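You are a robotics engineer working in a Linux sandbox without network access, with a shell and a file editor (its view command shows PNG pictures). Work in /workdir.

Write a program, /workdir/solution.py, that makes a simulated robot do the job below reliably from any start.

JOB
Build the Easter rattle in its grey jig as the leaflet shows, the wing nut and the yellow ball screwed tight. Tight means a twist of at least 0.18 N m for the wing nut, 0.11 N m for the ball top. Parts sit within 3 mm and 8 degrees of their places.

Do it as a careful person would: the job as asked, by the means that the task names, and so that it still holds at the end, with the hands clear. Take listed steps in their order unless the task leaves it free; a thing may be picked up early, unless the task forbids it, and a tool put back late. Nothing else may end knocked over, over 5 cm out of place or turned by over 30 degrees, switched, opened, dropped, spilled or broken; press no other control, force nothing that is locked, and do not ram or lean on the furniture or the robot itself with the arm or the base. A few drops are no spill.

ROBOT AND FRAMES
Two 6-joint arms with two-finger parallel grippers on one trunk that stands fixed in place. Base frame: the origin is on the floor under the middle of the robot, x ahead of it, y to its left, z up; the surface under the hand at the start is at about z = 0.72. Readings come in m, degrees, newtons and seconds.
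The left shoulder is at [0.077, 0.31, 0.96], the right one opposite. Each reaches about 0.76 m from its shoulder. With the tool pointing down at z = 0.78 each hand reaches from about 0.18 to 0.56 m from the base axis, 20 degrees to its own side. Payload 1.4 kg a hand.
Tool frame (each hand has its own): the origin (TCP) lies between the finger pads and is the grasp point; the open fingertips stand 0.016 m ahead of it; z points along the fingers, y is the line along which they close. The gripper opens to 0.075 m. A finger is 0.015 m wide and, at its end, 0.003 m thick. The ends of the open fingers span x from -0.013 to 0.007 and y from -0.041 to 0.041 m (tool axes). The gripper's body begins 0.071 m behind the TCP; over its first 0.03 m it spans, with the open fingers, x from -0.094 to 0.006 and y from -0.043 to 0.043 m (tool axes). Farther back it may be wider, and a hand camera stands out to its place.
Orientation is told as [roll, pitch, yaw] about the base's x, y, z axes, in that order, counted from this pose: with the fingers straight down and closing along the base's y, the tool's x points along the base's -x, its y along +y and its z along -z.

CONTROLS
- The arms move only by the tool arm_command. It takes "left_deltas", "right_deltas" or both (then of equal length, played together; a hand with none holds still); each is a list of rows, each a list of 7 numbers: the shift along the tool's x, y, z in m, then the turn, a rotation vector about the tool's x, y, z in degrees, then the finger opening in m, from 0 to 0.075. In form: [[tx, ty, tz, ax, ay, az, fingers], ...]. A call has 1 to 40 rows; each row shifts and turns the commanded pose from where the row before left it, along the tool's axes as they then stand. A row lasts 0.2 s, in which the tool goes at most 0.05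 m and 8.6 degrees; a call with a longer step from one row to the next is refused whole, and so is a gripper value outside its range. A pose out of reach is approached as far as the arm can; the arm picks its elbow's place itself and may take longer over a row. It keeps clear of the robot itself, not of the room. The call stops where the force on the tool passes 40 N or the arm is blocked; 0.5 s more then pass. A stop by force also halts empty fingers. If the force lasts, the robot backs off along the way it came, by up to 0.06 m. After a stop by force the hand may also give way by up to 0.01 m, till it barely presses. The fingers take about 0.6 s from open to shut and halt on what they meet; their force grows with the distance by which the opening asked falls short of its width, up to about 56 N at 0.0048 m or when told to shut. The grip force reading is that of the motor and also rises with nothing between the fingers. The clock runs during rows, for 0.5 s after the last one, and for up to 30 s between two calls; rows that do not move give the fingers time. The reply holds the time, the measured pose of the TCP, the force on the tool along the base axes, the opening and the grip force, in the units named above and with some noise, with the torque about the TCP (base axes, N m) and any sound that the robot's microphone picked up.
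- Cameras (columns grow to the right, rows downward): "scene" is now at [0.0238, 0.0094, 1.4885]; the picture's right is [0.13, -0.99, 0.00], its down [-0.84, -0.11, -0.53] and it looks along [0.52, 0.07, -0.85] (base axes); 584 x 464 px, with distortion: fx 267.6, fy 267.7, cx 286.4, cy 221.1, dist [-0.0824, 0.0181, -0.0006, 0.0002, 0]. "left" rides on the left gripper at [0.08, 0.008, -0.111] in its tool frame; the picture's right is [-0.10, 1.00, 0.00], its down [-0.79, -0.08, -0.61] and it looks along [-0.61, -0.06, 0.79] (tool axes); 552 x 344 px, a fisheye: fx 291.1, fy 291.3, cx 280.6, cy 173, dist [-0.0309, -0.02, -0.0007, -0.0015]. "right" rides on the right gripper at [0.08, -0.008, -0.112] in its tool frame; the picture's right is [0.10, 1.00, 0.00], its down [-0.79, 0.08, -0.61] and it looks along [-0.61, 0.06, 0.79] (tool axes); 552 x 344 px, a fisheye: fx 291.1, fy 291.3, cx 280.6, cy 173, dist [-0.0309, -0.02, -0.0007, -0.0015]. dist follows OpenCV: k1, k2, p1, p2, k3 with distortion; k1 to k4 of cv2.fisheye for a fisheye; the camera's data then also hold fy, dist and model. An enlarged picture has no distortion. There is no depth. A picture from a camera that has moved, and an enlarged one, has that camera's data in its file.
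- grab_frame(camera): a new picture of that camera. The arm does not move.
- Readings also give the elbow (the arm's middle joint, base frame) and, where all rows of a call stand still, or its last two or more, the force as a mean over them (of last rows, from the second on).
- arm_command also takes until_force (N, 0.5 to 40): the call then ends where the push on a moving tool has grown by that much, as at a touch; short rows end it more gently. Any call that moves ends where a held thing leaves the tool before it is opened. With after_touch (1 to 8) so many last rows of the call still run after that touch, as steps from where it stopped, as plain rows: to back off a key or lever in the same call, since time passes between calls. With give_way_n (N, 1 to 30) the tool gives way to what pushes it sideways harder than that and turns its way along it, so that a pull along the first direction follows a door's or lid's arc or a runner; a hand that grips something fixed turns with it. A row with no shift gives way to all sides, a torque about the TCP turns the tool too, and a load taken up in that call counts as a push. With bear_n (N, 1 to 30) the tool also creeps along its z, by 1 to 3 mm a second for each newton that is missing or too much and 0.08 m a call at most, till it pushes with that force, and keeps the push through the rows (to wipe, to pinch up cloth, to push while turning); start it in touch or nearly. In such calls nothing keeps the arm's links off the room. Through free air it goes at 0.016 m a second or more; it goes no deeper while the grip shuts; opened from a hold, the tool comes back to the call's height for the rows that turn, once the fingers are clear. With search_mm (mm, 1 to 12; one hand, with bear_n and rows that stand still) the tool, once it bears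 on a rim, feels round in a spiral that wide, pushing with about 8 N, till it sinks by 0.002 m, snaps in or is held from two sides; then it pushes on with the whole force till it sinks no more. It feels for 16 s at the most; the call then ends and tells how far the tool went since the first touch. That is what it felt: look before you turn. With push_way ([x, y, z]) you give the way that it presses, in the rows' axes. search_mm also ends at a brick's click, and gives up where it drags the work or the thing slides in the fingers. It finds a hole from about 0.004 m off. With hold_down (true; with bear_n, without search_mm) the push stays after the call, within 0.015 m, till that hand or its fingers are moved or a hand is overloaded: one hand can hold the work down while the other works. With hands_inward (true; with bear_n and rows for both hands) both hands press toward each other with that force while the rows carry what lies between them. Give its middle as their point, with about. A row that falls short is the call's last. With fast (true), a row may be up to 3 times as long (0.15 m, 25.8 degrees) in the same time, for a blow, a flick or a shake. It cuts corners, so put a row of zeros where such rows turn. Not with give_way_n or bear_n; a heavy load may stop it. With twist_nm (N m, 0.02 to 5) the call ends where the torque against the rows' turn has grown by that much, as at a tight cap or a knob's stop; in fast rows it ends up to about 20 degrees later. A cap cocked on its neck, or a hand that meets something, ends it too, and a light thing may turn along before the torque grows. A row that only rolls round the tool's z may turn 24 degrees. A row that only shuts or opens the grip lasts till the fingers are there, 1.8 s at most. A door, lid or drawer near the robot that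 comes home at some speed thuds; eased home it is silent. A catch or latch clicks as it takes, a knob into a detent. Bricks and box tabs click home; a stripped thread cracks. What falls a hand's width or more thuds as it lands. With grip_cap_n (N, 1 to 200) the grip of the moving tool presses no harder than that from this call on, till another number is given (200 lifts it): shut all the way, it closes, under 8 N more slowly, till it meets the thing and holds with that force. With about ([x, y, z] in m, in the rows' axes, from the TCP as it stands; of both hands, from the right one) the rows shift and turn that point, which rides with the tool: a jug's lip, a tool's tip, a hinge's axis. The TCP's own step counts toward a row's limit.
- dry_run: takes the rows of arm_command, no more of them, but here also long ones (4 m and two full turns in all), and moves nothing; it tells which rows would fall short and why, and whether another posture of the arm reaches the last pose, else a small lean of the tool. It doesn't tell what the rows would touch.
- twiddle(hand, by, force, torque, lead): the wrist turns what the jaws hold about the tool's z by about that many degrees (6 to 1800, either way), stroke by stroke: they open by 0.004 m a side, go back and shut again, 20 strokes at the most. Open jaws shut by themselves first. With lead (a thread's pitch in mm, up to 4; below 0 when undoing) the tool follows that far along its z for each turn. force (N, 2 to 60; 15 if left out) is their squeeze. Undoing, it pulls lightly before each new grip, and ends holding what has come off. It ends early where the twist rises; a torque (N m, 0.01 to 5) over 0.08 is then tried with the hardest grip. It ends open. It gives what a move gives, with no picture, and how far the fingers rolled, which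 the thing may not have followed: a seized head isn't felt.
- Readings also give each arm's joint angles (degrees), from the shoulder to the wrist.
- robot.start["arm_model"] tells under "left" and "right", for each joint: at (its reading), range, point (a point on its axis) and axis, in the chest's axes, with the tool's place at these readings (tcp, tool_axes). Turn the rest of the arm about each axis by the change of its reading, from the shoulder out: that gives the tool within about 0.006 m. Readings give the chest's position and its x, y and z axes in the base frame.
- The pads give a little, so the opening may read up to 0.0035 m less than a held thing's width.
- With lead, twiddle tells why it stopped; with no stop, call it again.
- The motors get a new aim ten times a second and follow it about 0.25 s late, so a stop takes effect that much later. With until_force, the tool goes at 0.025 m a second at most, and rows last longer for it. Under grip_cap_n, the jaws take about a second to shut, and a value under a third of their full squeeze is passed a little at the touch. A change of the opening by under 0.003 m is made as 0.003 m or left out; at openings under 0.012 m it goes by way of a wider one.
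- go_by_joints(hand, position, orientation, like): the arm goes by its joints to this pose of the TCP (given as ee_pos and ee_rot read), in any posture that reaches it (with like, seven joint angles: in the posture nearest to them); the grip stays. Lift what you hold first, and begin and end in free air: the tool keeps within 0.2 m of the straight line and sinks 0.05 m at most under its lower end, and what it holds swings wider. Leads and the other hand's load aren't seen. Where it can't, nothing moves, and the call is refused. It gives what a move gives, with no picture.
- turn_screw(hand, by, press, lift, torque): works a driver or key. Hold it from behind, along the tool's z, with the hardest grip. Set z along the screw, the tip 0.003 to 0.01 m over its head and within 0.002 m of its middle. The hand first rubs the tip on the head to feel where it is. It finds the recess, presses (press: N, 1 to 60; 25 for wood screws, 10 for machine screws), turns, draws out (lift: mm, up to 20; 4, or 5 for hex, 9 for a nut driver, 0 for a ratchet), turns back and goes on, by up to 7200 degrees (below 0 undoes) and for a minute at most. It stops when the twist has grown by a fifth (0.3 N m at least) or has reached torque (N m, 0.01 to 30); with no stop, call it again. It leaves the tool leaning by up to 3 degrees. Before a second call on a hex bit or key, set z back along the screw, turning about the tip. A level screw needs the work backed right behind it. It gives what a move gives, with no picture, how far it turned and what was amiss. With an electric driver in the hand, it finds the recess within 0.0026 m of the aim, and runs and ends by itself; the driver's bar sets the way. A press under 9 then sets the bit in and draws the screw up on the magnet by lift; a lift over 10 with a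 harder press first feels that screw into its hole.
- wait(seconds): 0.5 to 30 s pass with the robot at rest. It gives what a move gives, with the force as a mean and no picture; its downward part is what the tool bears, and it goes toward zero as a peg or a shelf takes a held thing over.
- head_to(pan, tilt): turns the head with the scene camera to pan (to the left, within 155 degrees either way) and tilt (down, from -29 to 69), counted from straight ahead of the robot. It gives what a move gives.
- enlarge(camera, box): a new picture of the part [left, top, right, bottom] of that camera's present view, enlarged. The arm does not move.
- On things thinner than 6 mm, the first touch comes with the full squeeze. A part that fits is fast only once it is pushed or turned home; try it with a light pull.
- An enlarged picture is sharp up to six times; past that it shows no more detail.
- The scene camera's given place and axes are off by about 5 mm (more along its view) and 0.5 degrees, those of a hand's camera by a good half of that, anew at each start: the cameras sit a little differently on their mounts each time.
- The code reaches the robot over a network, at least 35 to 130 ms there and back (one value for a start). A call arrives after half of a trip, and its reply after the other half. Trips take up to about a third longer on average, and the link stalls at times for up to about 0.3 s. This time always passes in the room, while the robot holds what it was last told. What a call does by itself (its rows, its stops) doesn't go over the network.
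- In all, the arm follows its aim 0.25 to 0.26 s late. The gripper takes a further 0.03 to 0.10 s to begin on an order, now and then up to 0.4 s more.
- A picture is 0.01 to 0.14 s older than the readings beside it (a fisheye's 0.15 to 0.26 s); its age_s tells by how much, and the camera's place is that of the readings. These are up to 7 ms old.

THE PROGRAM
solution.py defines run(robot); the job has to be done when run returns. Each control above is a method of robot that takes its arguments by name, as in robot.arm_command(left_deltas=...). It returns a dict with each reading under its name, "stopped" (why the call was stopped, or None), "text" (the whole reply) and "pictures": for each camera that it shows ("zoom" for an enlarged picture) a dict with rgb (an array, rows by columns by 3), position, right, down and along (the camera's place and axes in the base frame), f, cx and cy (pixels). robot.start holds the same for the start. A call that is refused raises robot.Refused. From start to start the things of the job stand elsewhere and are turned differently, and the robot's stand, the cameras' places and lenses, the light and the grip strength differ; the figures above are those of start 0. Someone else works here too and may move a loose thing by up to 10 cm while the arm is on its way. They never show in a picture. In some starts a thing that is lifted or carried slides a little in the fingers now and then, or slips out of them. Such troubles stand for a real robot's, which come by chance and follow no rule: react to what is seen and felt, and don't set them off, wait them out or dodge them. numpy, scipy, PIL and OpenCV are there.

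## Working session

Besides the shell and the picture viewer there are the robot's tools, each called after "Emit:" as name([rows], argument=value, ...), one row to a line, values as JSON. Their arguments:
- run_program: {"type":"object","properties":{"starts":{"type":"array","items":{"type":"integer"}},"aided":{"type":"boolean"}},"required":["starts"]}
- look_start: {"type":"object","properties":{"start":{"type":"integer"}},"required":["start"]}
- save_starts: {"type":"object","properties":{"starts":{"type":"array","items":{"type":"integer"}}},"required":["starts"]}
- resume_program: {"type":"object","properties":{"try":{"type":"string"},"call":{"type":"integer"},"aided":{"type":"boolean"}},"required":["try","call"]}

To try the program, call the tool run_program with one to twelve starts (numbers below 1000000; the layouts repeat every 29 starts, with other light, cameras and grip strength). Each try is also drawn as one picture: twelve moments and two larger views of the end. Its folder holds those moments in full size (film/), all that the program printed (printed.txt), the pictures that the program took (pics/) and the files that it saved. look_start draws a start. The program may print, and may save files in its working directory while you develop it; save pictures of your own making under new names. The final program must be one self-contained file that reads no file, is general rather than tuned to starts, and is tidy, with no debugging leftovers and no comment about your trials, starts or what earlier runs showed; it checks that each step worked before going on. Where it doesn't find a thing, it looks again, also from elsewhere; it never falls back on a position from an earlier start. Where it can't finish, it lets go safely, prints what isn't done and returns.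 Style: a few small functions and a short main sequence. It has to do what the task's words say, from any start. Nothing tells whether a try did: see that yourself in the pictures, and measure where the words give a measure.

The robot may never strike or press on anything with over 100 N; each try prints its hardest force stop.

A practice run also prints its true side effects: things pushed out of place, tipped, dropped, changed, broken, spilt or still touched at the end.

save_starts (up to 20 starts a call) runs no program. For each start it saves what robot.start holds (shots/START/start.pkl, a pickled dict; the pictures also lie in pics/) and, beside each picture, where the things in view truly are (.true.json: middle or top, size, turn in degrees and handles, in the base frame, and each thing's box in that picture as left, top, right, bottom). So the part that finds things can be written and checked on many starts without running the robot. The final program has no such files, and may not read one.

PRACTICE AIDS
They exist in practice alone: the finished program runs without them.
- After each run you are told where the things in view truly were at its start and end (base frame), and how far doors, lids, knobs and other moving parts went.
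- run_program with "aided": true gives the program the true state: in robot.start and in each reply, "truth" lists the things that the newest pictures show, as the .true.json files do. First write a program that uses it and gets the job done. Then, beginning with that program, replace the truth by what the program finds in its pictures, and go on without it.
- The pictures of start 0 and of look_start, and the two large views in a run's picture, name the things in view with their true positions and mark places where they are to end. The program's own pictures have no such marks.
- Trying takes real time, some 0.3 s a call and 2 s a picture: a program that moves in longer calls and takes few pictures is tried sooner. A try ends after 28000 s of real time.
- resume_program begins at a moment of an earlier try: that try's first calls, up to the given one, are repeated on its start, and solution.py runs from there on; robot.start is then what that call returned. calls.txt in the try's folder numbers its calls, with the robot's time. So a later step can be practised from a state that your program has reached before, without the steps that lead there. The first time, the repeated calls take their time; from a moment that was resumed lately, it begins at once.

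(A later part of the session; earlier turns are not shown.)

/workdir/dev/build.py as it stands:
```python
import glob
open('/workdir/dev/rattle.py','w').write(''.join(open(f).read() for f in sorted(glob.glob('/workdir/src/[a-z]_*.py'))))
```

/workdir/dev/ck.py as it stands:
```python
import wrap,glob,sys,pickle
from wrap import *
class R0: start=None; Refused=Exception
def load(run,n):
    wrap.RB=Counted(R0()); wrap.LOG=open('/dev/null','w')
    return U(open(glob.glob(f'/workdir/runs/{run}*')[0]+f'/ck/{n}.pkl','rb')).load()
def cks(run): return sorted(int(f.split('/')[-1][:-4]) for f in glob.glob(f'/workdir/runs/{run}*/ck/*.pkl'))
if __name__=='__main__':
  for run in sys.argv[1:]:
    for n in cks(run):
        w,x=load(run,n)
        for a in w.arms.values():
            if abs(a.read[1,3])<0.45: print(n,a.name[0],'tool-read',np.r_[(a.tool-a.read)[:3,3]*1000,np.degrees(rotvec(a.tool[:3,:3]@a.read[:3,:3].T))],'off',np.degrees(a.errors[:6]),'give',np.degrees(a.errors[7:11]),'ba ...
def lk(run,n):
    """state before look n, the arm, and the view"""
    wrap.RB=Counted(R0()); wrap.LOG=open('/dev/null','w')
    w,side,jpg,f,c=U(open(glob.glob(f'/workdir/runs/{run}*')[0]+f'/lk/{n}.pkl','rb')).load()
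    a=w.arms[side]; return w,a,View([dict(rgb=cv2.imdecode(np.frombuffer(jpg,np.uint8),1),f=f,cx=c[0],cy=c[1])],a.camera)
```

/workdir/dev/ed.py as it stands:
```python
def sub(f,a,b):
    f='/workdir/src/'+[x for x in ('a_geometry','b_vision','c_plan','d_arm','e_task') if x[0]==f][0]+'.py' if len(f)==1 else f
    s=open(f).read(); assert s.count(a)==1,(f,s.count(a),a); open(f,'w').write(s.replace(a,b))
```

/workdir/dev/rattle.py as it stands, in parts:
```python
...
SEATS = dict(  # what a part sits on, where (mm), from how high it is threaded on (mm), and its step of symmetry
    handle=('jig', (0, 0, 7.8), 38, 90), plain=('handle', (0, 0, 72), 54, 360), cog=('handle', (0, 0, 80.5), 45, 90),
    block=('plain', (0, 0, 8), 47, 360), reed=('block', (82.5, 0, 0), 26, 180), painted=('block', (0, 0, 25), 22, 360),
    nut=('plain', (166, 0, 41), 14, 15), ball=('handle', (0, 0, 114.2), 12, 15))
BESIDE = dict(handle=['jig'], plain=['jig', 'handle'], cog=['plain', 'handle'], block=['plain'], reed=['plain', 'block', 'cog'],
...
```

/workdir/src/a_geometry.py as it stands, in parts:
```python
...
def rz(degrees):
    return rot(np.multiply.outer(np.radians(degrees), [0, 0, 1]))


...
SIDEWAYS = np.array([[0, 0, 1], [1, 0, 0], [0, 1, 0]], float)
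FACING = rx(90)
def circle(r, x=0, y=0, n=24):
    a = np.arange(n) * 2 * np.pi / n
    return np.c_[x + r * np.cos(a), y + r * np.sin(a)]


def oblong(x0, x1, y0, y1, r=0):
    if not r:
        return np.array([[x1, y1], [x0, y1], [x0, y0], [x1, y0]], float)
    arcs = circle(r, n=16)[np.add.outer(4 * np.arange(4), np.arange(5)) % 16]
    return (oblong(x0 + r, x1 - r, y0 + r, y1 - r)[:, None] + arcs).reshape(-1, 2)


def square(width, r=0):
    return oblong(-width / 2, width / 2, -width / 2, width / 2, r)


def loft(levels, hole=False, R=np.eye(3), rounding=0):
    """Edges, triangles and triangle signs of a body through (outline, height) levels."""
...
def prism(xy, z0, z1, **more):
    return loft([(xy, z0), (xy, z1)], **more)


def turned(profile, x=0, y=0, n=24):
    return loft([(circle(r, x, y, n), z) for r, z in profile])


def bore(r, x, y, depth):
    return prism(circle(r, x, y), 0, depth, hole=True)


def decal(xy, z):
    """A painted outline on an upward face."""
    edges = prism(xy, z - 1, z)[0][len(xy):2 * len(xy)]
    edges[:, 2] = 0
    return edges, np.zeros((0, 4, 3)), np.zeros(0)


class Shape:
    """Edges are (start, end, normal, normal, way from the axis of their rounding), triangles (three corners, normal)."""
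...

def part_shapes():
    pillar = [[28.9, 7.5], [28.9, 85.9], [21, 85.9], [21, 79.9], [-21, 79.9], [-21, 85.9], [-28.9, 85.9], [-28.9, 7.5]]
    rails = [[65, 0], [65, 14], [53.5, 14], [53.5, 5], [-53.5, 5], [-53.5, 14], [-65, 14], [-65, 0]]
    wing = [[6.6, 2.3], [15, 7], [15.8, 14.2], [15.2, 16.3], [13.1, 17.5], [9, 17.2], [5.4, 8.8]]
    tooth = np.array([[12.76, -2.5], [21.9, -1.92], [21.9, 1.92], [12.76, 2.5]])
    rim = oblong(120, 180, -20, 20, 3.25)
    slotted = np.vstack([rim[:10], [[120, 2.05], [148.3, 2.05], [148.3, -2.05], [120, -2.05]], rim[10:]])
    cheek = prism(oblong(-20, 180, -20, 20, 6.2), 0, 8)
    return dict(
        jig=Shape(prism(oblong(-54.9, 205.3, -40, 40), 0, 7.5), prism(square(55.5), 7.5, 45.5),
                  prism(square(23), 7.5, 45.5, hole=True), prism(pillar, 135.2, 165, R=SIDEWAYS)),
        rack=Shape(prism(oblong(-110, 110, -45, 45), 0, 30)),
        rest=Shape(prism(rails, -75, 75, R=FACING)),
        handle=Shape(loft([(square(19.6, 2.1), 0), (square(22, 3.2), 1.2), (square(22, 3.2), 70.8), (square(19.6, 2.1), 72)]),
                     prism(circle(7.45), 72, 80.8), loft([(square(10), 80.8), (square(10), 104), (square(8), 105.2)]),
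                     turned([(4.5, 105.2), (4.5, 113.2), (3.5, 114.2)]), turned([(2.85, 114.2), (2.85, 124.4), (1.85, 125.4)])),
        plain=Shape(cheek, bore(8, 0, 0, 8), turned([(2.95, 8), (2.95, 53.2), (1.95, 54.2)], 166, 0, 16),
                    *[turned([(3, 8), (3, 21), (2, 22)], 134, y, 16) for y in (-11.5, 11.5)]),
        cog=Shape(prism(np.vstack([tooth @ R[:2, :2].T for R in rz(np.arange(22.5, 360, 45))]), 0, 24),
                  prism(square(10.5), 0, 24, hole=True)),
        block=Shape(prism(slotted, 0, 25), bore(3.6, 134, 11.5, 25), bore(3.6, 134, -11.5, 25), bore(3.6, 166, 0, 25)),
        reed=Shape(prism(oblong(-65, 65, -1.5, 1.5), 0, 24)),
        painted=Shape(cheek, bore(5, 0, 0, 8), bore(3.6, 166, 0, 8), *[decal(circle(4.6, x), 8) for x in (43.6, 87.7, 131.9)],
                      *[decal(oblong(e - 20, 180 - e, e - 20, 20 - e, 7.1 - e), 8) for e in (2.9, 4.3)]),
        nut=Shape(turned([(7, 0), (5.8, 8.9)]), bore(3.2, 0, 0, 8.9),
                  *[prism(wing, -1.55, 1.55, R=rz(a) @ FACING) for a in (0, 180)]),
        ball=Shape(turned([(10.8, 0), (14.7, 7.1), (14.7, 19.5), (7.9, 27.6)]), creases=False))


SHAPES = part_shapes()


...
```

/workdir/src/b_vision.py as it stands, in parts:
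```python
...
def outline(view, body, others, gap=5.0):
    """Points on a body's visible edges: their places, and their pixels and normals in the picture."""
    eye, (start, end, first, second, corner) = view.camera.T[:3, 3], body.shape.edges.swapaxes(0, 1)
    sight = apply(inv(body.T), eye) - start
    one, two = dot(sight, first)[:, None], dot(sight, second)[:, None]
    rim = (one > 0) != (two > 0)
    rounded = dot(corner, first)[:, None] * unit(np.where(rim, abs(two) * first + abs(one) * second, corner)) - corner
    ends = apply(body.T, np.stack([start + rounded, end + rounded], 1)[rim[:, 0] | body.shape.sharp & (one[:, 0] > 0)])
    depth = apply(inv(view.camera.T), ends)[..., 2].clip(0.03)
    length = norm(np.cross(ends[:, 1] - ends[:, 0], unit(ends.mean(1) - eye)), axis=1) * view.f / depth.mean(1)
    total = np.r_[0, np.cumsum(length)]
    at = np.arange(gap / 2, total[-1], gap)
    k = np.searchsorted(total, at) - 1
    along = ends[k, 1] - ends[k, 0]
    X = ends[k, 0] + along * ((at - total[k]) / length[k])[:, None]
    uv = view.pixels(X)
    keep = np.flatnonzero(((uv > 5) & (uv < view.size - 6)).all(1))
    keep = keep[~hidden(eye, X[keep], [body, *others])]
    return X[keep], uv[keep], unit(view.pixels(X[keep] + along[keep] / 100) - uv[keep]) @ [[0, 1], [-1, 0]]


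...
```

```bash
cd /workdir/dev; sed -n 1,200p ba2.py | cut -c1-260 | head -90; cat lv.py; cat ovw.py; cat lkv.py
```

```text
from lkv import *
import re,json,random
from types import SimpleNamespace as NS
D0=dict(jx0=-54.9,jx1=205.3,jy=40,jh=7.5,jr=.3,sw=55.5,st=45.5,sh=23,px0=135.2,px1=165,po=28.9,pi=21,pt=79.9,pl=85.9,
 hcr=3.2,her=1.5,h1r=7.45,h1=80.8,h2w=10,h2=104,h2c=8,h2t=105.2,h3r=4.5,h3=113.2,h3c=3.5,h3t=114.2,h4r=2.85,h4=124.4,h4c=1.85,h4t=125.4,
 cr=6.2,er=.8,phr=8,sr=2.95,s1=53.2,sc=1.95,s2=54.2,sx=166,dr=3,d1=21,dc=2,d2=22,dx=134,dy=11.5,
 t0=12.76,t0w=2.5,t1=21.9,t1w=1.92,ch=10.5,cz=80.5,
 bh=25.3,bcr=3.25,ber=.8,bsw=2.05,bsx=148.3,bdr=3.6,bsr=3.6,rr=.2,
 q1=5,q2=3.6,fr=4.6,f1=43.6,f2=87.7,f3=131.9,oy=2.9,iy=4.3,ox=2.7,ix=3.9,orr=4.2,ir=2.8,
 n0=7.1,n1=5.9,nh=9,nb=3.25,nt=1.55,nr=.3,
 **{f'w{k}{c}':v*1.02 for k,p in enumerate([[6.6, 2.3], [14.4, 6.5], [15.4,8.2], [15.8, 14.2], [15.2, 16.3], [13.1, 17.5], [10, 17.5],[8.6,16.4], [5.4, 8.8]]) for c,v in zip('xz',p)},
 **{f'b{k}{c}':v for k,p in enumerate([(10.8, 0), (14.7, 7.1), (14.7, 19.5), (7.9, 27.6)]) for c,v in zip('rz',p)})
FIX=('b0z','w0x','w8z','w3z','w5x','w6x')
def shapes(D,only=None):
    d=NS(**D); S={}
    cheek=lambda:prism(oblong(-20,180,-20,20,d.cr),0,8,rounding=d.er)
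    S['jig']=lambda:Shape(prism(oblong(d.jx0,d.jx1,-d.jy,d.jy),0,d.jh,rounding=d.jr),prism(square(d.sw),d.jh,d.st),prism(square(d.sh),d.jh,d.st,hole=True),
        prism([[d.po,d.jh],[d.po,d.pl],[d.pi,d.pl],[d.pi,d.pt],[-d.pi,d.pt],[-d.pi,d.pl],[-d.po,d.pl],[-d.po,d.jh]],d.px0,d.px1,R=SIDEWAYS))
    S['handle']=lambda:Shape(prism(square(22,d.hcr),0,72,rounding=d.her),prism(circle(d.h1r),72,d.h1),loft([(square(d.h2w),d.h1),(square(d.h2w),d.h2),(square(d.h2c),d.h2t)]),
        turned([(d.h3r,d.h2t),(d.h3r,d.h3),(d.h3c,d.h3t)]),turned([(d.h4r,d.h3t),(d.h4r,d.h4),(d.h4c,d.h4t)]))
    S['plain']=lambda:Shape(cheek(),bore(d.phr,0,0,8),turned([(d.sr,8),(d.sr,d.s1),(d.sc,d.s2)],d.sx,0,16),*[turned([(d.dr,8),(d.dr,d.d1),(d.dc,d.d2)],d.dx,y,16) for y in (-d.dy,d.dy)])
    tooth=np.array([[d.t0,-d.t0w],[d.t1,-d.t1w],[d.t1,d.t1w],[d.t0,d.t0w]])
    S['cog']=lambda:Shape(prism(np.vstack([tooth@R[:2,:2].T for R in rz(np.arange(22.5,360,45))]),0,24),prism(square(d.ch),0,24,hole=True))
    rim=oblong(120,180,-20,20,d.bcr)
    S['block']=lambda:Shape(prism(np.vstack([rim[:10],[[120,d.bsw],[d.bsx,d.bsw],[d.bsx,-d.bsw],[120,-d.bsw]],rim[10:]]),0,d.bh,rounding=d.ber),bore(d.bdr,d.dx,d.dy,d.bh),bore(d.bdr,d.dx,-d.dy,d.bh),bore(d.bsr,d.sx,0,d.bh))
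    S['reed']=lambda:Shape(prism(oblong(-65,65,-1.5,1.5),0,24,rounding=d.rr))
    S['painted']=lambda:Shape(cheek(),bore(d.q1,0,0,8),bore(d.q2,d.sx,0,8),*[decal(circle(d.fr,x),8) for x in (d.f1,d.f2,d.f3)],
        *[decal(oblong(ex-20,180-ex,ey-20,20-ey,r),8) for ex,ey,r in ((d.ox,d.oy,d.orr),(d.ix,d.iy,d.ir))])
    wing=[[D[f'w{k}x'],D[f'w{k}z']] for k in range(9)]
    S['nut']=lambda:Shape(turned([(d.n0,0),(d.n1,d.nh)]),bore(d.nb,0,0,d.nh),*[prism(wing,-d.nt,d.nt,R=rz(a)@FACING,rounding=d.nr) for a in (0,180)])
    S['ball']=lambda:Shape(turned([(D[f'b{k}r'],D[f'b{k}z']) for k in range(4)]),creases=False)
    return {k:f() for k,f in S.items()}
def seats(D):
    d=NS(**D); z=d.pt
    return {k:np.array(v)/1000 for k,v in dict(jig=(0,0,0),handle=(0,0,z-72),plain=(0,0,z),cog=(0,0,z-72+d.cz),block=(0,0,z+8),reed=(82.5,0,z+8),painted=(0,0,z+8+d.bh),nut=(d.sx,0,z+16+d.bh),ball=(0,0,z-72+d.h3t)).items()}
def edge_ends(edges,eye):
    start,end,first,second,corner=edges.swapaxes(0,1); sight=eye-start
    one,two=dot(sight,first)[:,None],dot(sight,second)[:,None]; rim=(one>0)!=(two>0)
    rounded=dot(corner,first)[:,None]*unit(np.where(rim,abs(two)*first+abs(one)*second,corner))-corner
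    return np.stack([start+rounded,end+rounded],1),rim[:,0],one[:,0]>0
def outl(view,body,others,gap=6.):
    eye=view.camera.T[:3,3]; E,rim,one=edge_ends(body.shape.edges,apply(inv(body.T),eye)); idx=np.flatnonzero(rim|body.shape.sharp&one)
    ends=apply(body.T,E[idx]); depth=apply(inv(view.camera.T),ends)[...,2].clip(0.03)
    length=norm(np.cross(ends[:,1]-ends[:,0],unit(ends.mean(1)-eye)),axis=1)*view.f/depth.mean(1)
    total=np.r_[0,np.cumsum(length)]; at=np.arange(gap/2,total[-1],gap); k=np.searchsorted(total,at)-1
    t=((at-total[k])/length[k]); t=(t*depth[k,0]/(t*depth[k,0]+(1-t)*depth[k,1]))[:,None]
    along=ends[k,1]-ends[k,0]; X=ends[k,0]+along*t; uv=view.pixels(X)
    keep=np.flatnonzero(((uv>5)&(uv<view.size-6)).all(1)); keep=keep[~hidden(eye,X[keep],[body,*others])]
    return X[keep],uv[keep],unit(view.pixels(X[keep]+along[keep]/100)-uv[keep])@[[0,1],[-1,0]],idx[k[keep]],t[keep]
def catalogue():
    """(run, n, phase, name)"""
    out=[]
    for run in sorted(glob.glob('/workdir/runs/028_*'))+['/workdir/runs/020_start7','/workdir/runs/021_start7']:
        phase=('screw','nut') if '020' in run else None; L=open(run+'/log.txt').read().split('\n')
        for i,l in enumerate(L):
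            m=re.match(r'\[(\d+) \d+s\] (.*)',l)
            if not m: continue
            t=m[2].split()
            if t[0]=='==' and t[1]=='pick': phase=('pick',t[3])
            if t[0]=='==' and t[1] in('thread_on','set_down'): phase=(t[1],phase[1] if phase else 'ball')
            if t[0]=='==' and t[1]=='screw': phase=('screw',t[2])
            if t[0]=='==' and t[1] in('scout',): phase=('scout','')
            if t[0]=='==' and t[1]=='TROUBLE' and '_start8' not in run: break
            if t[0] in('look','round') and t[1]!='head' and phase and os.path.exists(f'{run}/lk/{m[1]}.pkl'):
                out.append((run.split('/')[-1],int(m[1]),'inspect' if phase[0]=='thread_on' and 'inspect' in L[i+2] else phase[0]+('R' if t[0]=='round' else ''),phase[1]))
    return out
def prepare(run,n,phase,name,D):
    w,a,v=lkx(run,n); jaws=a.jaws; bodies=[*w.things.values(),jaws]; Z=seats(D)
    built=['jig',*w.done]+([name] if phase in('inspect','screw','screwR') and name not in w.done else [])
    fit={}
    for k in dict.fromkeys([*built,name]):
        b=w.things[k]; o=[x for x in bodies if x is not b]; c=len(outline(v,b,o)[0])
        if c>40:
            s,d,_=locate(v,b,doubt(.7,.7) if b.arm else doubt(2,1),o); fit[k]=(s,c,b.moved(d).T)
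    good={k:f for k,f in fit.items() if f[0]>0.55}
    if not good: return
    jig=w.things['jig'].T; B={}; prior={}
    for k in built:
        T=inv(jig)@w.things[k].T; p=Z[k].copy()
        if k in('nut','ball'): p[2]=np.clip(T[2,3],p[2],p[2]+.006)
        B[k]=jig@pose(p,rz(yaw(T) if k in('handle','cog','nut','ball') else round(yaw(T)/180)*180))
        prior[k]=dict(jig=doubt(.01,.01),handle=doubt((.5,.5,.03),(.5,.5,2)),plain=doubt((.6,.6,.03),(.1,.03,.3)),cog=doubt((.6,.6,.03),(.5,.5,2)),block=doubt((.6,.6,.03),(.1,.05,1)),
            reed=doubt((2,.7,.03),(2,.05,1)),painted=doubt((.6,.6,.03),(.1,.05,.3)),nut=doubt((.6,.6,4),(1.5,1.5,20)),ball=doubt((.6,.6,3),(1,1,1)))[k]
    cam=v.camera.T; anchors=[k for k in good if k in built and k not in('nut','ball','reed')]
    if anchors:
        k=max(anchors,key=lambda k:good[k][1]*good[k][0]**2); G=B[k]@inv(good[k][2])
        for q in ('nut','ball'):
            if q in built and q in good:
                T=G@good[q][2]; eye=(G@cam)[:3,3]; m=apply(T,SHAPES[q].middle); ray=m-eye; s=(B[q][:2,3]-eye[:2])@ray[:2]/(ray[:2]@ray[:2])
                B[q]=pose([*B[q][:2,3],(eye+s*ray)[2]-SHAPES[q].middle[2]],rz(yaw(T)))
"""compact log view: lv.py dir from to [mode]"""
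import sys,re,glob
d=glob.glob(f'/workdir/runs/{sys.argv[1]}*')[0]; a,b=int(sys.argv[2]),int(sys.argv[3]); mode=sys.argv[4] if len(sys.argv)>4 else 'alt'
for l in open(d+'/log.txt'):
    m=re.match(r'\[(\d+) (\d+)s\] (.*)',l)
    if not m:
        if 'File' in l or 'Trouble' in l or 'Error' in l: print(l.rstrip()[:150])
        continue
    n=int(m[1]); t=m[3]
    if not a<=n<=b: continue
    kind='a' if re.match(r'\s+[lr] \d',t) else 'l' if re.match(r'\s+(look|round)',t) else 'e' if t.startswith(('==','CHECK')) else 't'
    if kind in mode or kind=='e': print(n,re.sub(r'\[ +','[',re.sub(r' +',' ',t)).strip()[:230])
"""one line a try: ovw.py RUN [starts]"""
import sys,re,glob
for d in sorted(glob.glob(f'/workdir/runs/{sys.argv[1]}_start*'),key=lambda d:int(d.split('start')[1])):
    n=d.split('start')[1]
    if len(sys.argv)>2 and n not in sys.argv[2:]: continue
    out=[]; its=0
    for l in open(d+'/log.txt'):
        m=re.match(r'\[(\d+) (\d+)s\] (.*)',l)
        if not m: continue
        t=m[3]
        if t.startswith('thread'): its+=1
        elif t.startswith('=='):
            if its: out[-1]+=f'x{its}'; its=0
            w=t.split()[1:]
            if w[0]=='pick': out.append(f"{m[1]}:{w[1][0].upper()}{w[2]}")
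            elif w[0]=='thread_on': out.append('T')
            elif w[0]=='set_down': out.append('down')
            elif w[0]=='TROUBLE': out.append(f'!{m[1]}')
            elif w[0] in('scout','screw'): out.append(f'{m[1]}:{w[0]}')
    if its: out[-1]+=f'x{its}'
    print(f'S{n}',' '.join(out))
from ck import *
def lkx(run,n):
    wrap.RB=Counted(R0()); wrap.LOG=open('/dev/null','w')
    w,side,jpg,f,c=U(open(f'/workdir/runs/{run}/lk/{n}.pkl','rb')).load()
    cam=w.arms[side].camera if side else w.head
    return w,w.arms.get(side),View([dict(rgb=cv2.imdecode(np.frombuffer(jpg,np.uint8),1),f=f,cx=c[0],cy=c[1])],cam)
if __name__=='__main__':
    ims=[]
    for spec in sys.argv[2:]:
        run,n,x,y,s=spec.split(','); x,y,s=int(x),int(y),int(s)
        w,a,v=lkx(run if '_' in run else '028_start'+run,n)
        ims.append(cv2.resize(v.rgb[y:y+s,x:x+s,::-1],(600,600),interpolation=cv2.INTER_CUBIC))
    ims=[np.uint8(255*(i/255.)**0.7) for i in ims]
    while len(ims)%3: ims.append(0*ims[0])
    cv2.imwrite(sys.argv[1],np.vstack([np.hstack(ims[k:k+3]) for k in range(0,len(ims),3)]))
```

```bash
cd /workdir; ls runs | tr '\n' ' '; du -sh runs; df -h /workdir | tail -1; ls shots; ls start0/pics; nproc; free -g
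```

```text
001_start0 003_start0 004_start0 005_start0 006_start1 006_start10 006_start12 006_start13 006_start2 006_start3 006_start4 006_start5 006_start6 006_start7 006_start8 006_start9 007_start0 008_start0 009_start0 010_start7 011_start7 012_start7 013_start7 014_start7 015_start7 016_start7 017_start7 018_start7 019_start7 020_start7 021_start7 022_start7 023_start0 023_start1 023_start2 023_start3 024_start2 025_start2 026_start3 027_start3 028_start0 028_start1 028_start10 028_start11 028_start13 028_start2 028_start3 028_start4 028_start5 028_start6 028_start8 028_start9 1.7G	runs
/dev/vda        252G  3.2G   79G   4% /
0
1
10
11
12
13
14
2
3
4
5
6
7
8
9
000_left.json
000_left.png
000_right.json
000_right.png
000_scene.json
000_scene.png
2
               total        used        free      shared  buff/cache   available
Mem:               3           0           3           0           0           3
Swap:              0           0           0
```

View /workdir/start0/pics/000_scene.png

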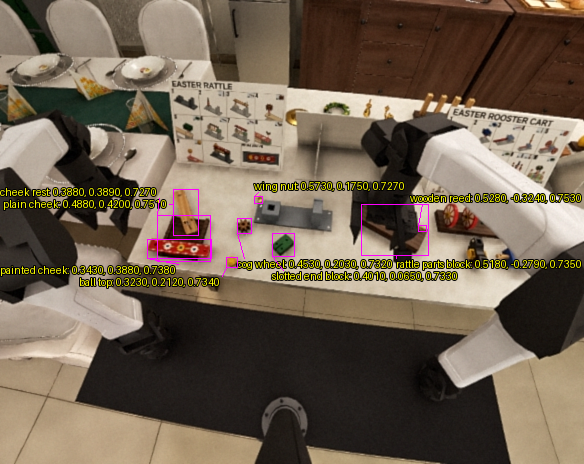

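```bash
cd /workdir/dev; python -c "
import pickle
s=pickle.load(open('ba2.pkl','rb')) if False else None
" ; tail -30 ba2.py | cut -c1-220; python ovw.py 028
```

```text
            if not np.array_equal(S2[k].edges,SH[k].edges): dE[k].append((q,S2[k].edges))
            dZ[k][:,q]=(Z2[k]-Z[k])/.01
    return SH,dE,dZ,keys
if __name__=='__main__':
    wrap.RB=Counted(R0())
    if sys.argv[1]=='prep':
        random.seed(1); C=catalogue(); groups={}
        for c in C: groups.setdefault((c[0],c[2],c[3]),[]).append(c)
        pick=[c for k,g in groups.items() if k[1]!='scoutR' for c in random.sample(g,min(len(g),dict(screw=14,thread_on=2).get(k[1],1))) if k[1] not in('pickR','set_downR','set_down') or random.random()<.3]
        print(len(C),len(pick),flush=True); items=[]
        for c in pick:
            try: it=prepare(*c,D0)
            except KeyError as e: continue
            if it and it['prior']: items.append(it)
        pickle.dump((D0,items),open('/workdir/dev/ba2.pkl','wb')); print(len(items))
    else:
        D,items=pickle.load(open('/workdir/dev/ba2.pkl','rb'))
        for rnd in range(int(sys.argv[1])):
            SH,dE,dZ,keys=derivs(D); H=np.eye(len(keys))*20; g=-20*np.array([D[k]-D0[k] for k in keys]); used=0
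            for it in items:
                x=solve(it,SH,dE,dZ,keys,(2.,1.3) if 'K' in it else (5.,3.5,2.5,1.8,1.3))
                if x and it['score']>.5: H+=x[0]; g+=x[1]; used+=1
            s=np.linalg.solve(H,g); Z=seats(D); D={**D,**{k:D[k]+x for k,x in zip(keys,s)}}; Z2=seats(D)
            for it in items:
                for k in it['built']: it['B'][k]=pose(it['B']['jig'][:3,:3]@(Z2[k]-Z[k]))@it['B'][k]
                it.pop('jpg',0)
            print(used,'views; max step',abs(s).max().round(2),{k:round(np.median([it['scores'][k] for it in items if k in it.get('scores',())]),3) for k in SH},flush=True)
            pickle.dump((D,items),open('/workdir/dev/ba2.pkl','wb'))
        sd=np.sqrt(np.diag(inv(H)))
        print(', '.join(f'{k} {D0[k]:.1f}>{D[k]:.2f}'+(f'({x:.2f})' if x>.04 else '') for k,x in zip(keys,sd)))
S0 16:scout 16:Lnut down 44:Rhandle Tx25 150:Lplain down 181:Lplain Tx15 254:Lcog Tx24 352:Lblock Tx16 425:Rreed down 453:Lreed 468:scout !472 !483 !491
S1 16:scout 16:Lhandle Tx16 91:Lplain down 119:Lplain Tx50 !293 down 316:Lplain Tx15 389:Lcog Tx20 474:Lblock Tx13 539:Lreed Tx20 624:Lpainted Tx26 728:Lnut Tx10 783:screw !802 813:Rnut down 841:scout 845:Lnut 853:Lnut 867:scout 871:Rnut 879:Lnut 897:scout 905:Lnut 924:scout !928
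S2 16:scout 16:Lhandle Tx21 105:Lplain Tx18 187:Lcog Tx22 278:Rblock Tx50 !452 down 474:Rblock Tx21 562:Rreed Tx15 632:Rreed Tx15 702:Rreed 708:scout 723:scout 723:Rreed 738:scout !746 758:Rreed 773:scout
S3 16:scout 16:Lhandle Tx37 155:Lplain 161:Lplain down 186:Lplain Tx35 319:Lcog Tx37 458:Rblock Tx13 528:Rreed down 555:Lreed 573:scout 588:scout 588:Rreed 600:scout 615:scout 615:Rreed 630:scout 646:scout 646:Rreed 658:scout 674:scout 674:Rreed 686:scout 702:scout 702:Rreed 714:scout 729:scout 729:Rreed 742:scout 757:scout 757:Rreed 769:scout 784:scout 784:Rreed 797:scout 812:scout 812:Rreed 825:scout 841:scout 841:Rreed 853:scout 868:scout 868:Rreed 874:Rreed 880:Rreed 892:scout 907:scout 907:Rreed 919:scout 935:scout 935:Rreed 948:scout 963:scout 963:Rreed 978:scout
S4 16:scout 16:Rhandle Tx23 110:Lplain Tx16 186:Lcog Tx32 307:Lblock 313:scout 317:Lblock down 343:Lblock Tx23 440:Rreed Tx9 495:Lpainted !510 521:Lpainted down 546:Lpainted Tx21 635:Lnut down 659:Lnut Tx12 723:Rnut Tx50 !900 down 922:Rnut Tx50 !1096
S5 16:scout 16:Lhandle Tx27 125:Lplain down 150:Lplain Tx22 241:Lcog Tx28 353:Lblock Tx19 435:Rreed Tx22 531:Lpainted Tx18 615:Lnut Tx16 689:Lnut Tx50 !863 down 886:Lnut Tx50 !1060 down 1083:Lnut Tx50 !1257
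S6 16:scout 16:Rhandle Tx20 102:Lplain Tx26 212:Lcog Tx20 297:Lblock down 322:Rblock Tx22 416:Rreed Tx11 475:Lpainted Tx48 647:Rnut down 673:Lnut 692:scout 696:Rnut Tx50 !871 down 894:Rnut Tx50 !1065 down 1091:Rnut Tx14 1158:Rnut T !1181
S8 16:scout 16:Lball down 43:Lhandle Tx19 128:Lplain Tx15 198:Lcog Tx19 280:Lblock Tx12 341:Lreed Tx13 408:Lreed Tx12 469:Lreed Tx15 539:Lpainted Tx11 599:Lnut down 624:Lnut Tx50 !795 down 819:Lnut Tx9 871:Lnut Tx15 942:Lnut Tx50 !1114 down 1136:Lnut Tx9 1188:screw !1492
S9 16:scout 16:Lnut 31:scout 35:Rhandle Tx25 138:Lplain down 167:Lplain down 195:Lplain down 220:Lplain down 248:Lplain down 272:Lplain down 296:Lplain 300:Lplain down 327:Lplain down 351:Lplain down 379:Lplain down 406:Lplain down 430:Lplain down 455:Lplain down 479:Lplain down 505:Lplain down 529:Lplain Tx10 585:Lcog Tx12 649:Rblock Tx28 762:Rreed Tx12 824:Lpainted Tx50 !998 1012:Lpainted Tx50 !1186 1200:Lpainted Tx50 !1374
S10 16:scout 16:Rhandle Tx29 128:Lplain down 155:Rplain Tx18 240:Lcog Tx22 336:Rblock Tx20 424:Rreed Tx17 503:Lpainted Tx31 624:Rpainted Tx14 695:Lnut down 724:Rnut Tx14 798:Rnut Tx50 !969 down !972 991:scout 996:Rnut 1007:scout !1011
S11 16:scout 16:Lhandle Tx13 80:Lplain down 104:Lplain 110:scout 114:Lplain down 139:Lplain Tx18 221:Lcog Tx23 315:Lblock Tx22 406:Lreed Tx15 476:Lreed Tx12 537:Lpainted T !552 563:Lpainted Tx23 657:Lnut 672:scout !676 687:Lnut 693:Lnut 707:scout 711:Rnut 727:scout 734:Lnut Tx50 !905
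S13 16:scout 16:Rhandle Tx16 89:Rplain down 120:Rplain Tx20 209:Rcog Tx16 283:Rblock Tx21 371:Rreed Tx17 447:Rpainted Tx6 491:Rpainted Tx50 !662 684:scout
```

```bash
cd /workdir/dev; cat > /tmp/e1.py <<'EOF'
from ed import sub
s=open('/workdir/src/a_geometry.py').read()
a=s.index('def part_shapes():'); b=s.index('SHAPES = part_shapes()')
new='''def part_shapes():
    pillar = [[28.85, 7.6], [28.85, 85.9], [20.6, 85.9], [20.6, 80.3]]
    rails = [[65, 0], [65, 14], [53.5, 14], [53.5, 5]]
    pillar, rails = (np.r_[half, np.multiply(half[::-1], [-1, 1])] for half in (pillar, rails))
    wing = [[6.7, 2.2], [14.9, 6.7], [16, 8.1], [16.6, 14.5], [16.1, 16.7], [13.4, 18], [10.2, 18], [8.5, 16.8], [5.1, 9]]
    tooth = np.array([[12.76, -2.5], [21.9, -1.92], [21.9, 1.92], [12.76, 2.5]])
    rim = oblong(120, 180, -20, 20, 3)
    slotted = np.vstack([rim[:10], [[120, 2], [148.15, 2], [148.15, -2], [120, -2]], rim[10:]])
    cheek = prism(oblong(-20, 180, -20, 20, 6), 0, 8, rounding=0.45)
    return dict(
        jig=Shape(prism(oblong(-54.9, 206.4, -40, 40), 0, 7.6), prism(square(55.65), 7.6, 45.65),
                  prism(square(23.4), 7.6, 45.65, hole=True), prism(pillar, 136.4, 166.4, R=SIDEWAYS)),
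        rack=Shape(prism(oblong(-110, 110, -45, 45), 0, 30)),
        rest=Shape(prism(rails, -75, 75, R=FACING)),
        handle=Shape(prism(square(22, 3.15), 0, 72, rounding=1), prism(circle(7.5), 72, 80.3),
                     loft([(square(10.05), 80.3), (square(10.05), 104.3), (square(8.1), 105.4)]),
                     turned([(4.5, 105.4), (4.5, 113.4), (3.45, 114.4)]), turned([(2.9, 114.4), (2.9, 124), (2, 125.5)])),
        plain=Shape(cheek, bore(8.15, 0, 0, 8), turned([(2.93, 8), (2.93, 52.8), (2, 54.1)], 166, 0, 16),
                    *[turned([(2.96, 8), (2.96, 21), (1.85, 22.2)], 134, y, 16) for y in (-11.6, 11.6)]),
        cog=Shape(prism(np.vstack([tooth @ R[:2, :2].T for R in rz(np.arange(22.5, 360, 45))]), 0, 24),
                  prism(square(10.5), 0, 24, hole=True)),
        block=Shape(prism(slotted, 0, 25.5, rounding=0.3), *[bore(3.65, x, y, 25.5) for x, y in ((134, 11.6), (134, -11.6), (166, 0))]),
        reed=Shape(prism(oblong(-65, 65, -1.5, 1.5), 0, 24, rounding=0.15)),
        painted=Shape(cheek, bore(5.2, 0, 0, 8), bore(3.85, 166, 0, 8), *[decal(circle(4.6, x), 8) for x in (43.6, 87.6, 131.9)],
                      decal(oblong(-17.9, 177.9, -17.15, 17.15, 5.9), 8), decal(oblong(-16.7, 176.7, -15.85, 15.85, 4.55), 8)),
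        nut=Shape(turned([(7.5, 0), (6, 9.1)]), bore(3.3, 0, 0, 9.1),
                  *[prism(wing, -1.65, 1.65, R=rz(a) @ FACING, rounding=0.3) for a in (0, 180)]),
        ball=Shape(turned([(11, 0), (15, 7), (14.85, 19.9), (8.4, 27.5)]), creases=False))


'''
open('/workdir/src/a_geometry.py','w').write(s[:a]+new+s[b:])
sub('e',"handle=('jig', (0, 0, 7.8), 38, 90)","handle=('jig', (0, 0, 8.3), 38, 90)")
sub('e',"cog=('handle', (0, 0, 80.5), 45, 90)","cog=('handle', (0, 0, 80.4), 45, 90)")
sub('e',"painted=('block', (0, 0, 25), 22, 360)","painted=('block', (0, 0, 25.5), 21, 360)")
sub('e',"nut=('plain', (166, 0, 41), 14, 15), ball=('handle', (0, 0, 114.2), 12, 15)","nut=('plain', (166, 0, 41.5), 13, 15), ball=('handle', (0, 0, 114.4), 12, 15)")
sub('b',"""    along = ends[k, 1] - ends[k, 0]
    X = ends[k, 0] + along * ((at - total[k]) / length[k])[:, None]
""","""    along, share = ends[k, 1] - ends[k, 0], (at - total[k]) / length[k]
    X = ends[k, 0] + along * (share / (share + (1 - share) * depth[k, 1] / depth[k, 0]))[:, None]
""")
EOF
PYTHONPATH=.:$PYTHONPATH python /tmp/e1.py && python build.py; python - <<'EOF'
import sys; sys.path.insert(0,'/workdir/dev')
import pickle
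import ba2
D,items=pickle.load(open('/workdir/dev/ba2.pkl','rb'))
print({k:round(v,2) for k,v in D.items() if k[0] in 'nw'})
EOF
python lv.py 028_start9 138 250 e; python lv.py 028_start9 167 195 alt
```

```text
{'n0': np.float64(7.48), 'n1': np.float64(6.02), 'nh': np.float64(9.12), 'nb': np.float64(3.32), 'nt': np.float64(1.68), 'nr': np.float64(0.18), 'w0x': 6.73, 'w0z': np.float64(2.15), 'w1x': np.float64(14.94), 'w1z': np.float64(6.67), 'w2x': np.float64(16.0), 'w2z': np.float64(8.06), 'w3x': np.float64(16.64), 'w3z': 14.48, 'w4x': np.float64(16.08), 'w4z': np.float64(16.7), 'w5x': 13.36, 'w5z': np.float64(18.03), 'w6x': 10.2, 'w6z': np.float64(17.95), 'w7x': np.float64(8.52), 'w7z': np.float64(16.76), 'w8x': np.float64(5.1), 'w8z': 8.98}
138 CHECKPOINT 138 step
138 CHECKPOINT 138 done handle
138 == plan plain
138 == pick left plain 1300
155 CHECKPOINT 155 picked
155 == set_down left
167 CHECKPOINT 167 step
167 == plan plain
167 == pick left plain 1297
183 CHECKPOINT 183 picked
183 == set_down left
195 CHECKPOINT 195 step
195 == plan plain
195 == pick left plain 1297
208 CHECKPOINT 208 picked
208 == set_down left
220 CHECKPOINT 220 step
220 == plan plain
220 == pick left plain 1298
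236 CHECKPOINT 236 picked
236 == set_down left
248 CHECKPOINT 248 step
248 == plan plain
248 == pick left plain 1299
167 l 2 at [395.7 298. 768.6] lead [2.1 -0.5 2.9 -0.1 -0.4 0. ] F [-0.3 0.6 -0.9] M [2. -7. 1.] w52.0 g0
167 CHECKPOINT 167 step
167 == plan plain
167 == pick left plain 1297
168 l 7 at [393.9 299.3 903.6] lead [1.7 -1.4 2.5 -0.1 -0.4 0. ] F [1. -1.1 -0.6] M [-2. -3. 2.] w64.0 g0
169 l 9 at [396.5 299.6 906.4] lead [-0. -0.2 0.7 -0.4 -0.2 -0.1] F [1.6 -1.2 0.7] M [5. 5. 1.] w64.0 g0
170 l 5 at [397.2 299.7 813.7] lead [-0.7 -0.2 -1. -0. 0.3 -0.3] F [1.3 -0.2 2.5] M [0. 2. 3.] w64.0 g0
171 round fingers 0.60 0.1/0.1; painted 0.90 1.6/0.3; jig 0.53 1.1/0.5; plain 0.86 2.3/0.3; cog 0.66 0.7/0.2; rest 0.54 0.3/0.2
172 l 3 at [397.5 298.4 774.7] lead [-0.6 -0.3 -1.3 -0.1 0.3 -0.2] F [-0.9 -0.1 1.8] M [-2. 6. 1.] w52.0 g0
173 look f506 fingers 0.82 0.1/0.1; plain 0.87 0.8/0.3
174 l 2 at [397.3 298.4 755.1] lead [-0.3 -0.5 -1.6 -0.1 0.1 -0.2] F [-0.6 -0.2 0.3] M [-2. 3. 2.] w52.0 g0
175 look f451 fingers 0.77 0.0/0.1; plain 0.84 1.0/0.2
176 l 1 at [398.7 297.4 741.2] lead [-1.4 -0. -1.7 0. 0.3 -0.2] F [-0.6 -0.4 0.7] M [-1. 4. -4.] w52.0 g0
177 l 1 at [398.6 297.5 739. ] lead [-2.3 -0.2 -2.3 -0. 0.4 -0.3] F [0.1 0.4 2.1] M [-4. 5. 1.] w52.0 g0
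178 l 1 at [398.6 297.6 739.1] lead [-3.3 -0.4 -2.7 0.1 0.5 -0.3] F [0.7 0.8 1.3] M [-1. 14. -2.] w52.0 g0
179 l 1 at [398.6 297.2 739.1] lead [-4.2 -0.2 -3. 0.1 0.5 -0.3] F [0.9 0.7 1.9] M [-5. 3. -3.] w52.0 g0
180 l 1 at [398.4 297.4 739.2] lead [-5. -0.3 -3.5 0.1 0.8 -0.4] F [0.3 0.1 2.4] M [-1. 13. -4.] w52.0 g0
181 l 0 at [394. 296.4 738.7] lead [-0.6 0.7 -3. 0.3 0.1 -0.3] F [-1.1 0.1 1.6] M [-9. 2. -2.] w38.8 g56
182 l 2 at [390.8 296.9 770.8] lead [3.1 -0.6 2.9 -0. -0.8 0. ] F [0.1 0.3 -1.7] M [-1. -2. -1.] w38.8 g56
183 look f412 plain 0.78 3.5/0.4
183 CHECKPOINT 183 picked
183 == set_down left
184 l 7 at [389.1 298. 907. ] lead [2.3 -1. 3.6 0.1 -0.3 -0.2] F [-4.3 -0.3 -1.8] M [2. -8. 2.] w38.8 g56
185 l 9 at [403.3 256.1 908.6] lead [2.8 -0.9 0.8 -0.1 -0.3 0.1] F [-1.4 0.6 0.4] M [-1. -1. -2.] w38.8 g56
186 l 8 at [408.5 255.3 764.6] lead [-2.4 -0. 0.7 -0. -0.1 0.1] F [0.4 1.2 0.7] M [-1. 5. -2.] w38.8 g56
187 round fingers 0.55 0.1/0.0; plain 0.79 0.1/0.1; painted 0.90 2.2/0.3; cog 0.74 1.1/0.3; jig! 0.22 1.4/0.3; rest 0.71 0.5/0.4; rack 0.77 1.3/0.1
188 l 1 at [405.9 255.8 750.9] lead [0.2 -0.7 -0.7 -0.1 0.1 -0.3] F [-0.4 0.7 0.8] M [1. 6. 4.] w38.8 g56
189 look f398 plain 0.79 0.1/0.1
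190 lookH f1521 plain 0.80 1.3/0.1
191 l 1 at [405.9 255.7 742.6] lead [0.4 -0.7 -1.4 -0.2 0.1 -0.2] F [-1.1 0.1 0.8] M [-4. 0. -2.] w38.8 g56
192 l 1 at [406.3 255.2 740.2] lead [0.1 -0.6 -1.6 -0.1 0.1 -0.2] F [-2.2 -0.2 1.8] M [0. 6. 1.] w38.8 g56
193 l 1 at [406.4 255.5 740.3] lead [-0.1 -0.3 -1.2 -0. -0. -0. ] F [0.3 0.6 -0.8] M [0. -1. 2.] w38.8 g56
194 l 0 at [406.4 255.6 740.3] lead [-0.1 -0.4 -1.2 -0. -0. -0.1] F [-0.4 -0.4 0.7] M [-1. 5. -1.] w51.8 g0
195 l 2 at [405.4 255.9 767.5] lead [1.1 -0.3 2.8 -0. -0.3 0.1] F [-1.8 -0.1 -0.5] M [0. -4. 0.] w51.8 g0
195 CHECKPOINT 195 step
195 == plan plain
195 == pick left plain 1297
```

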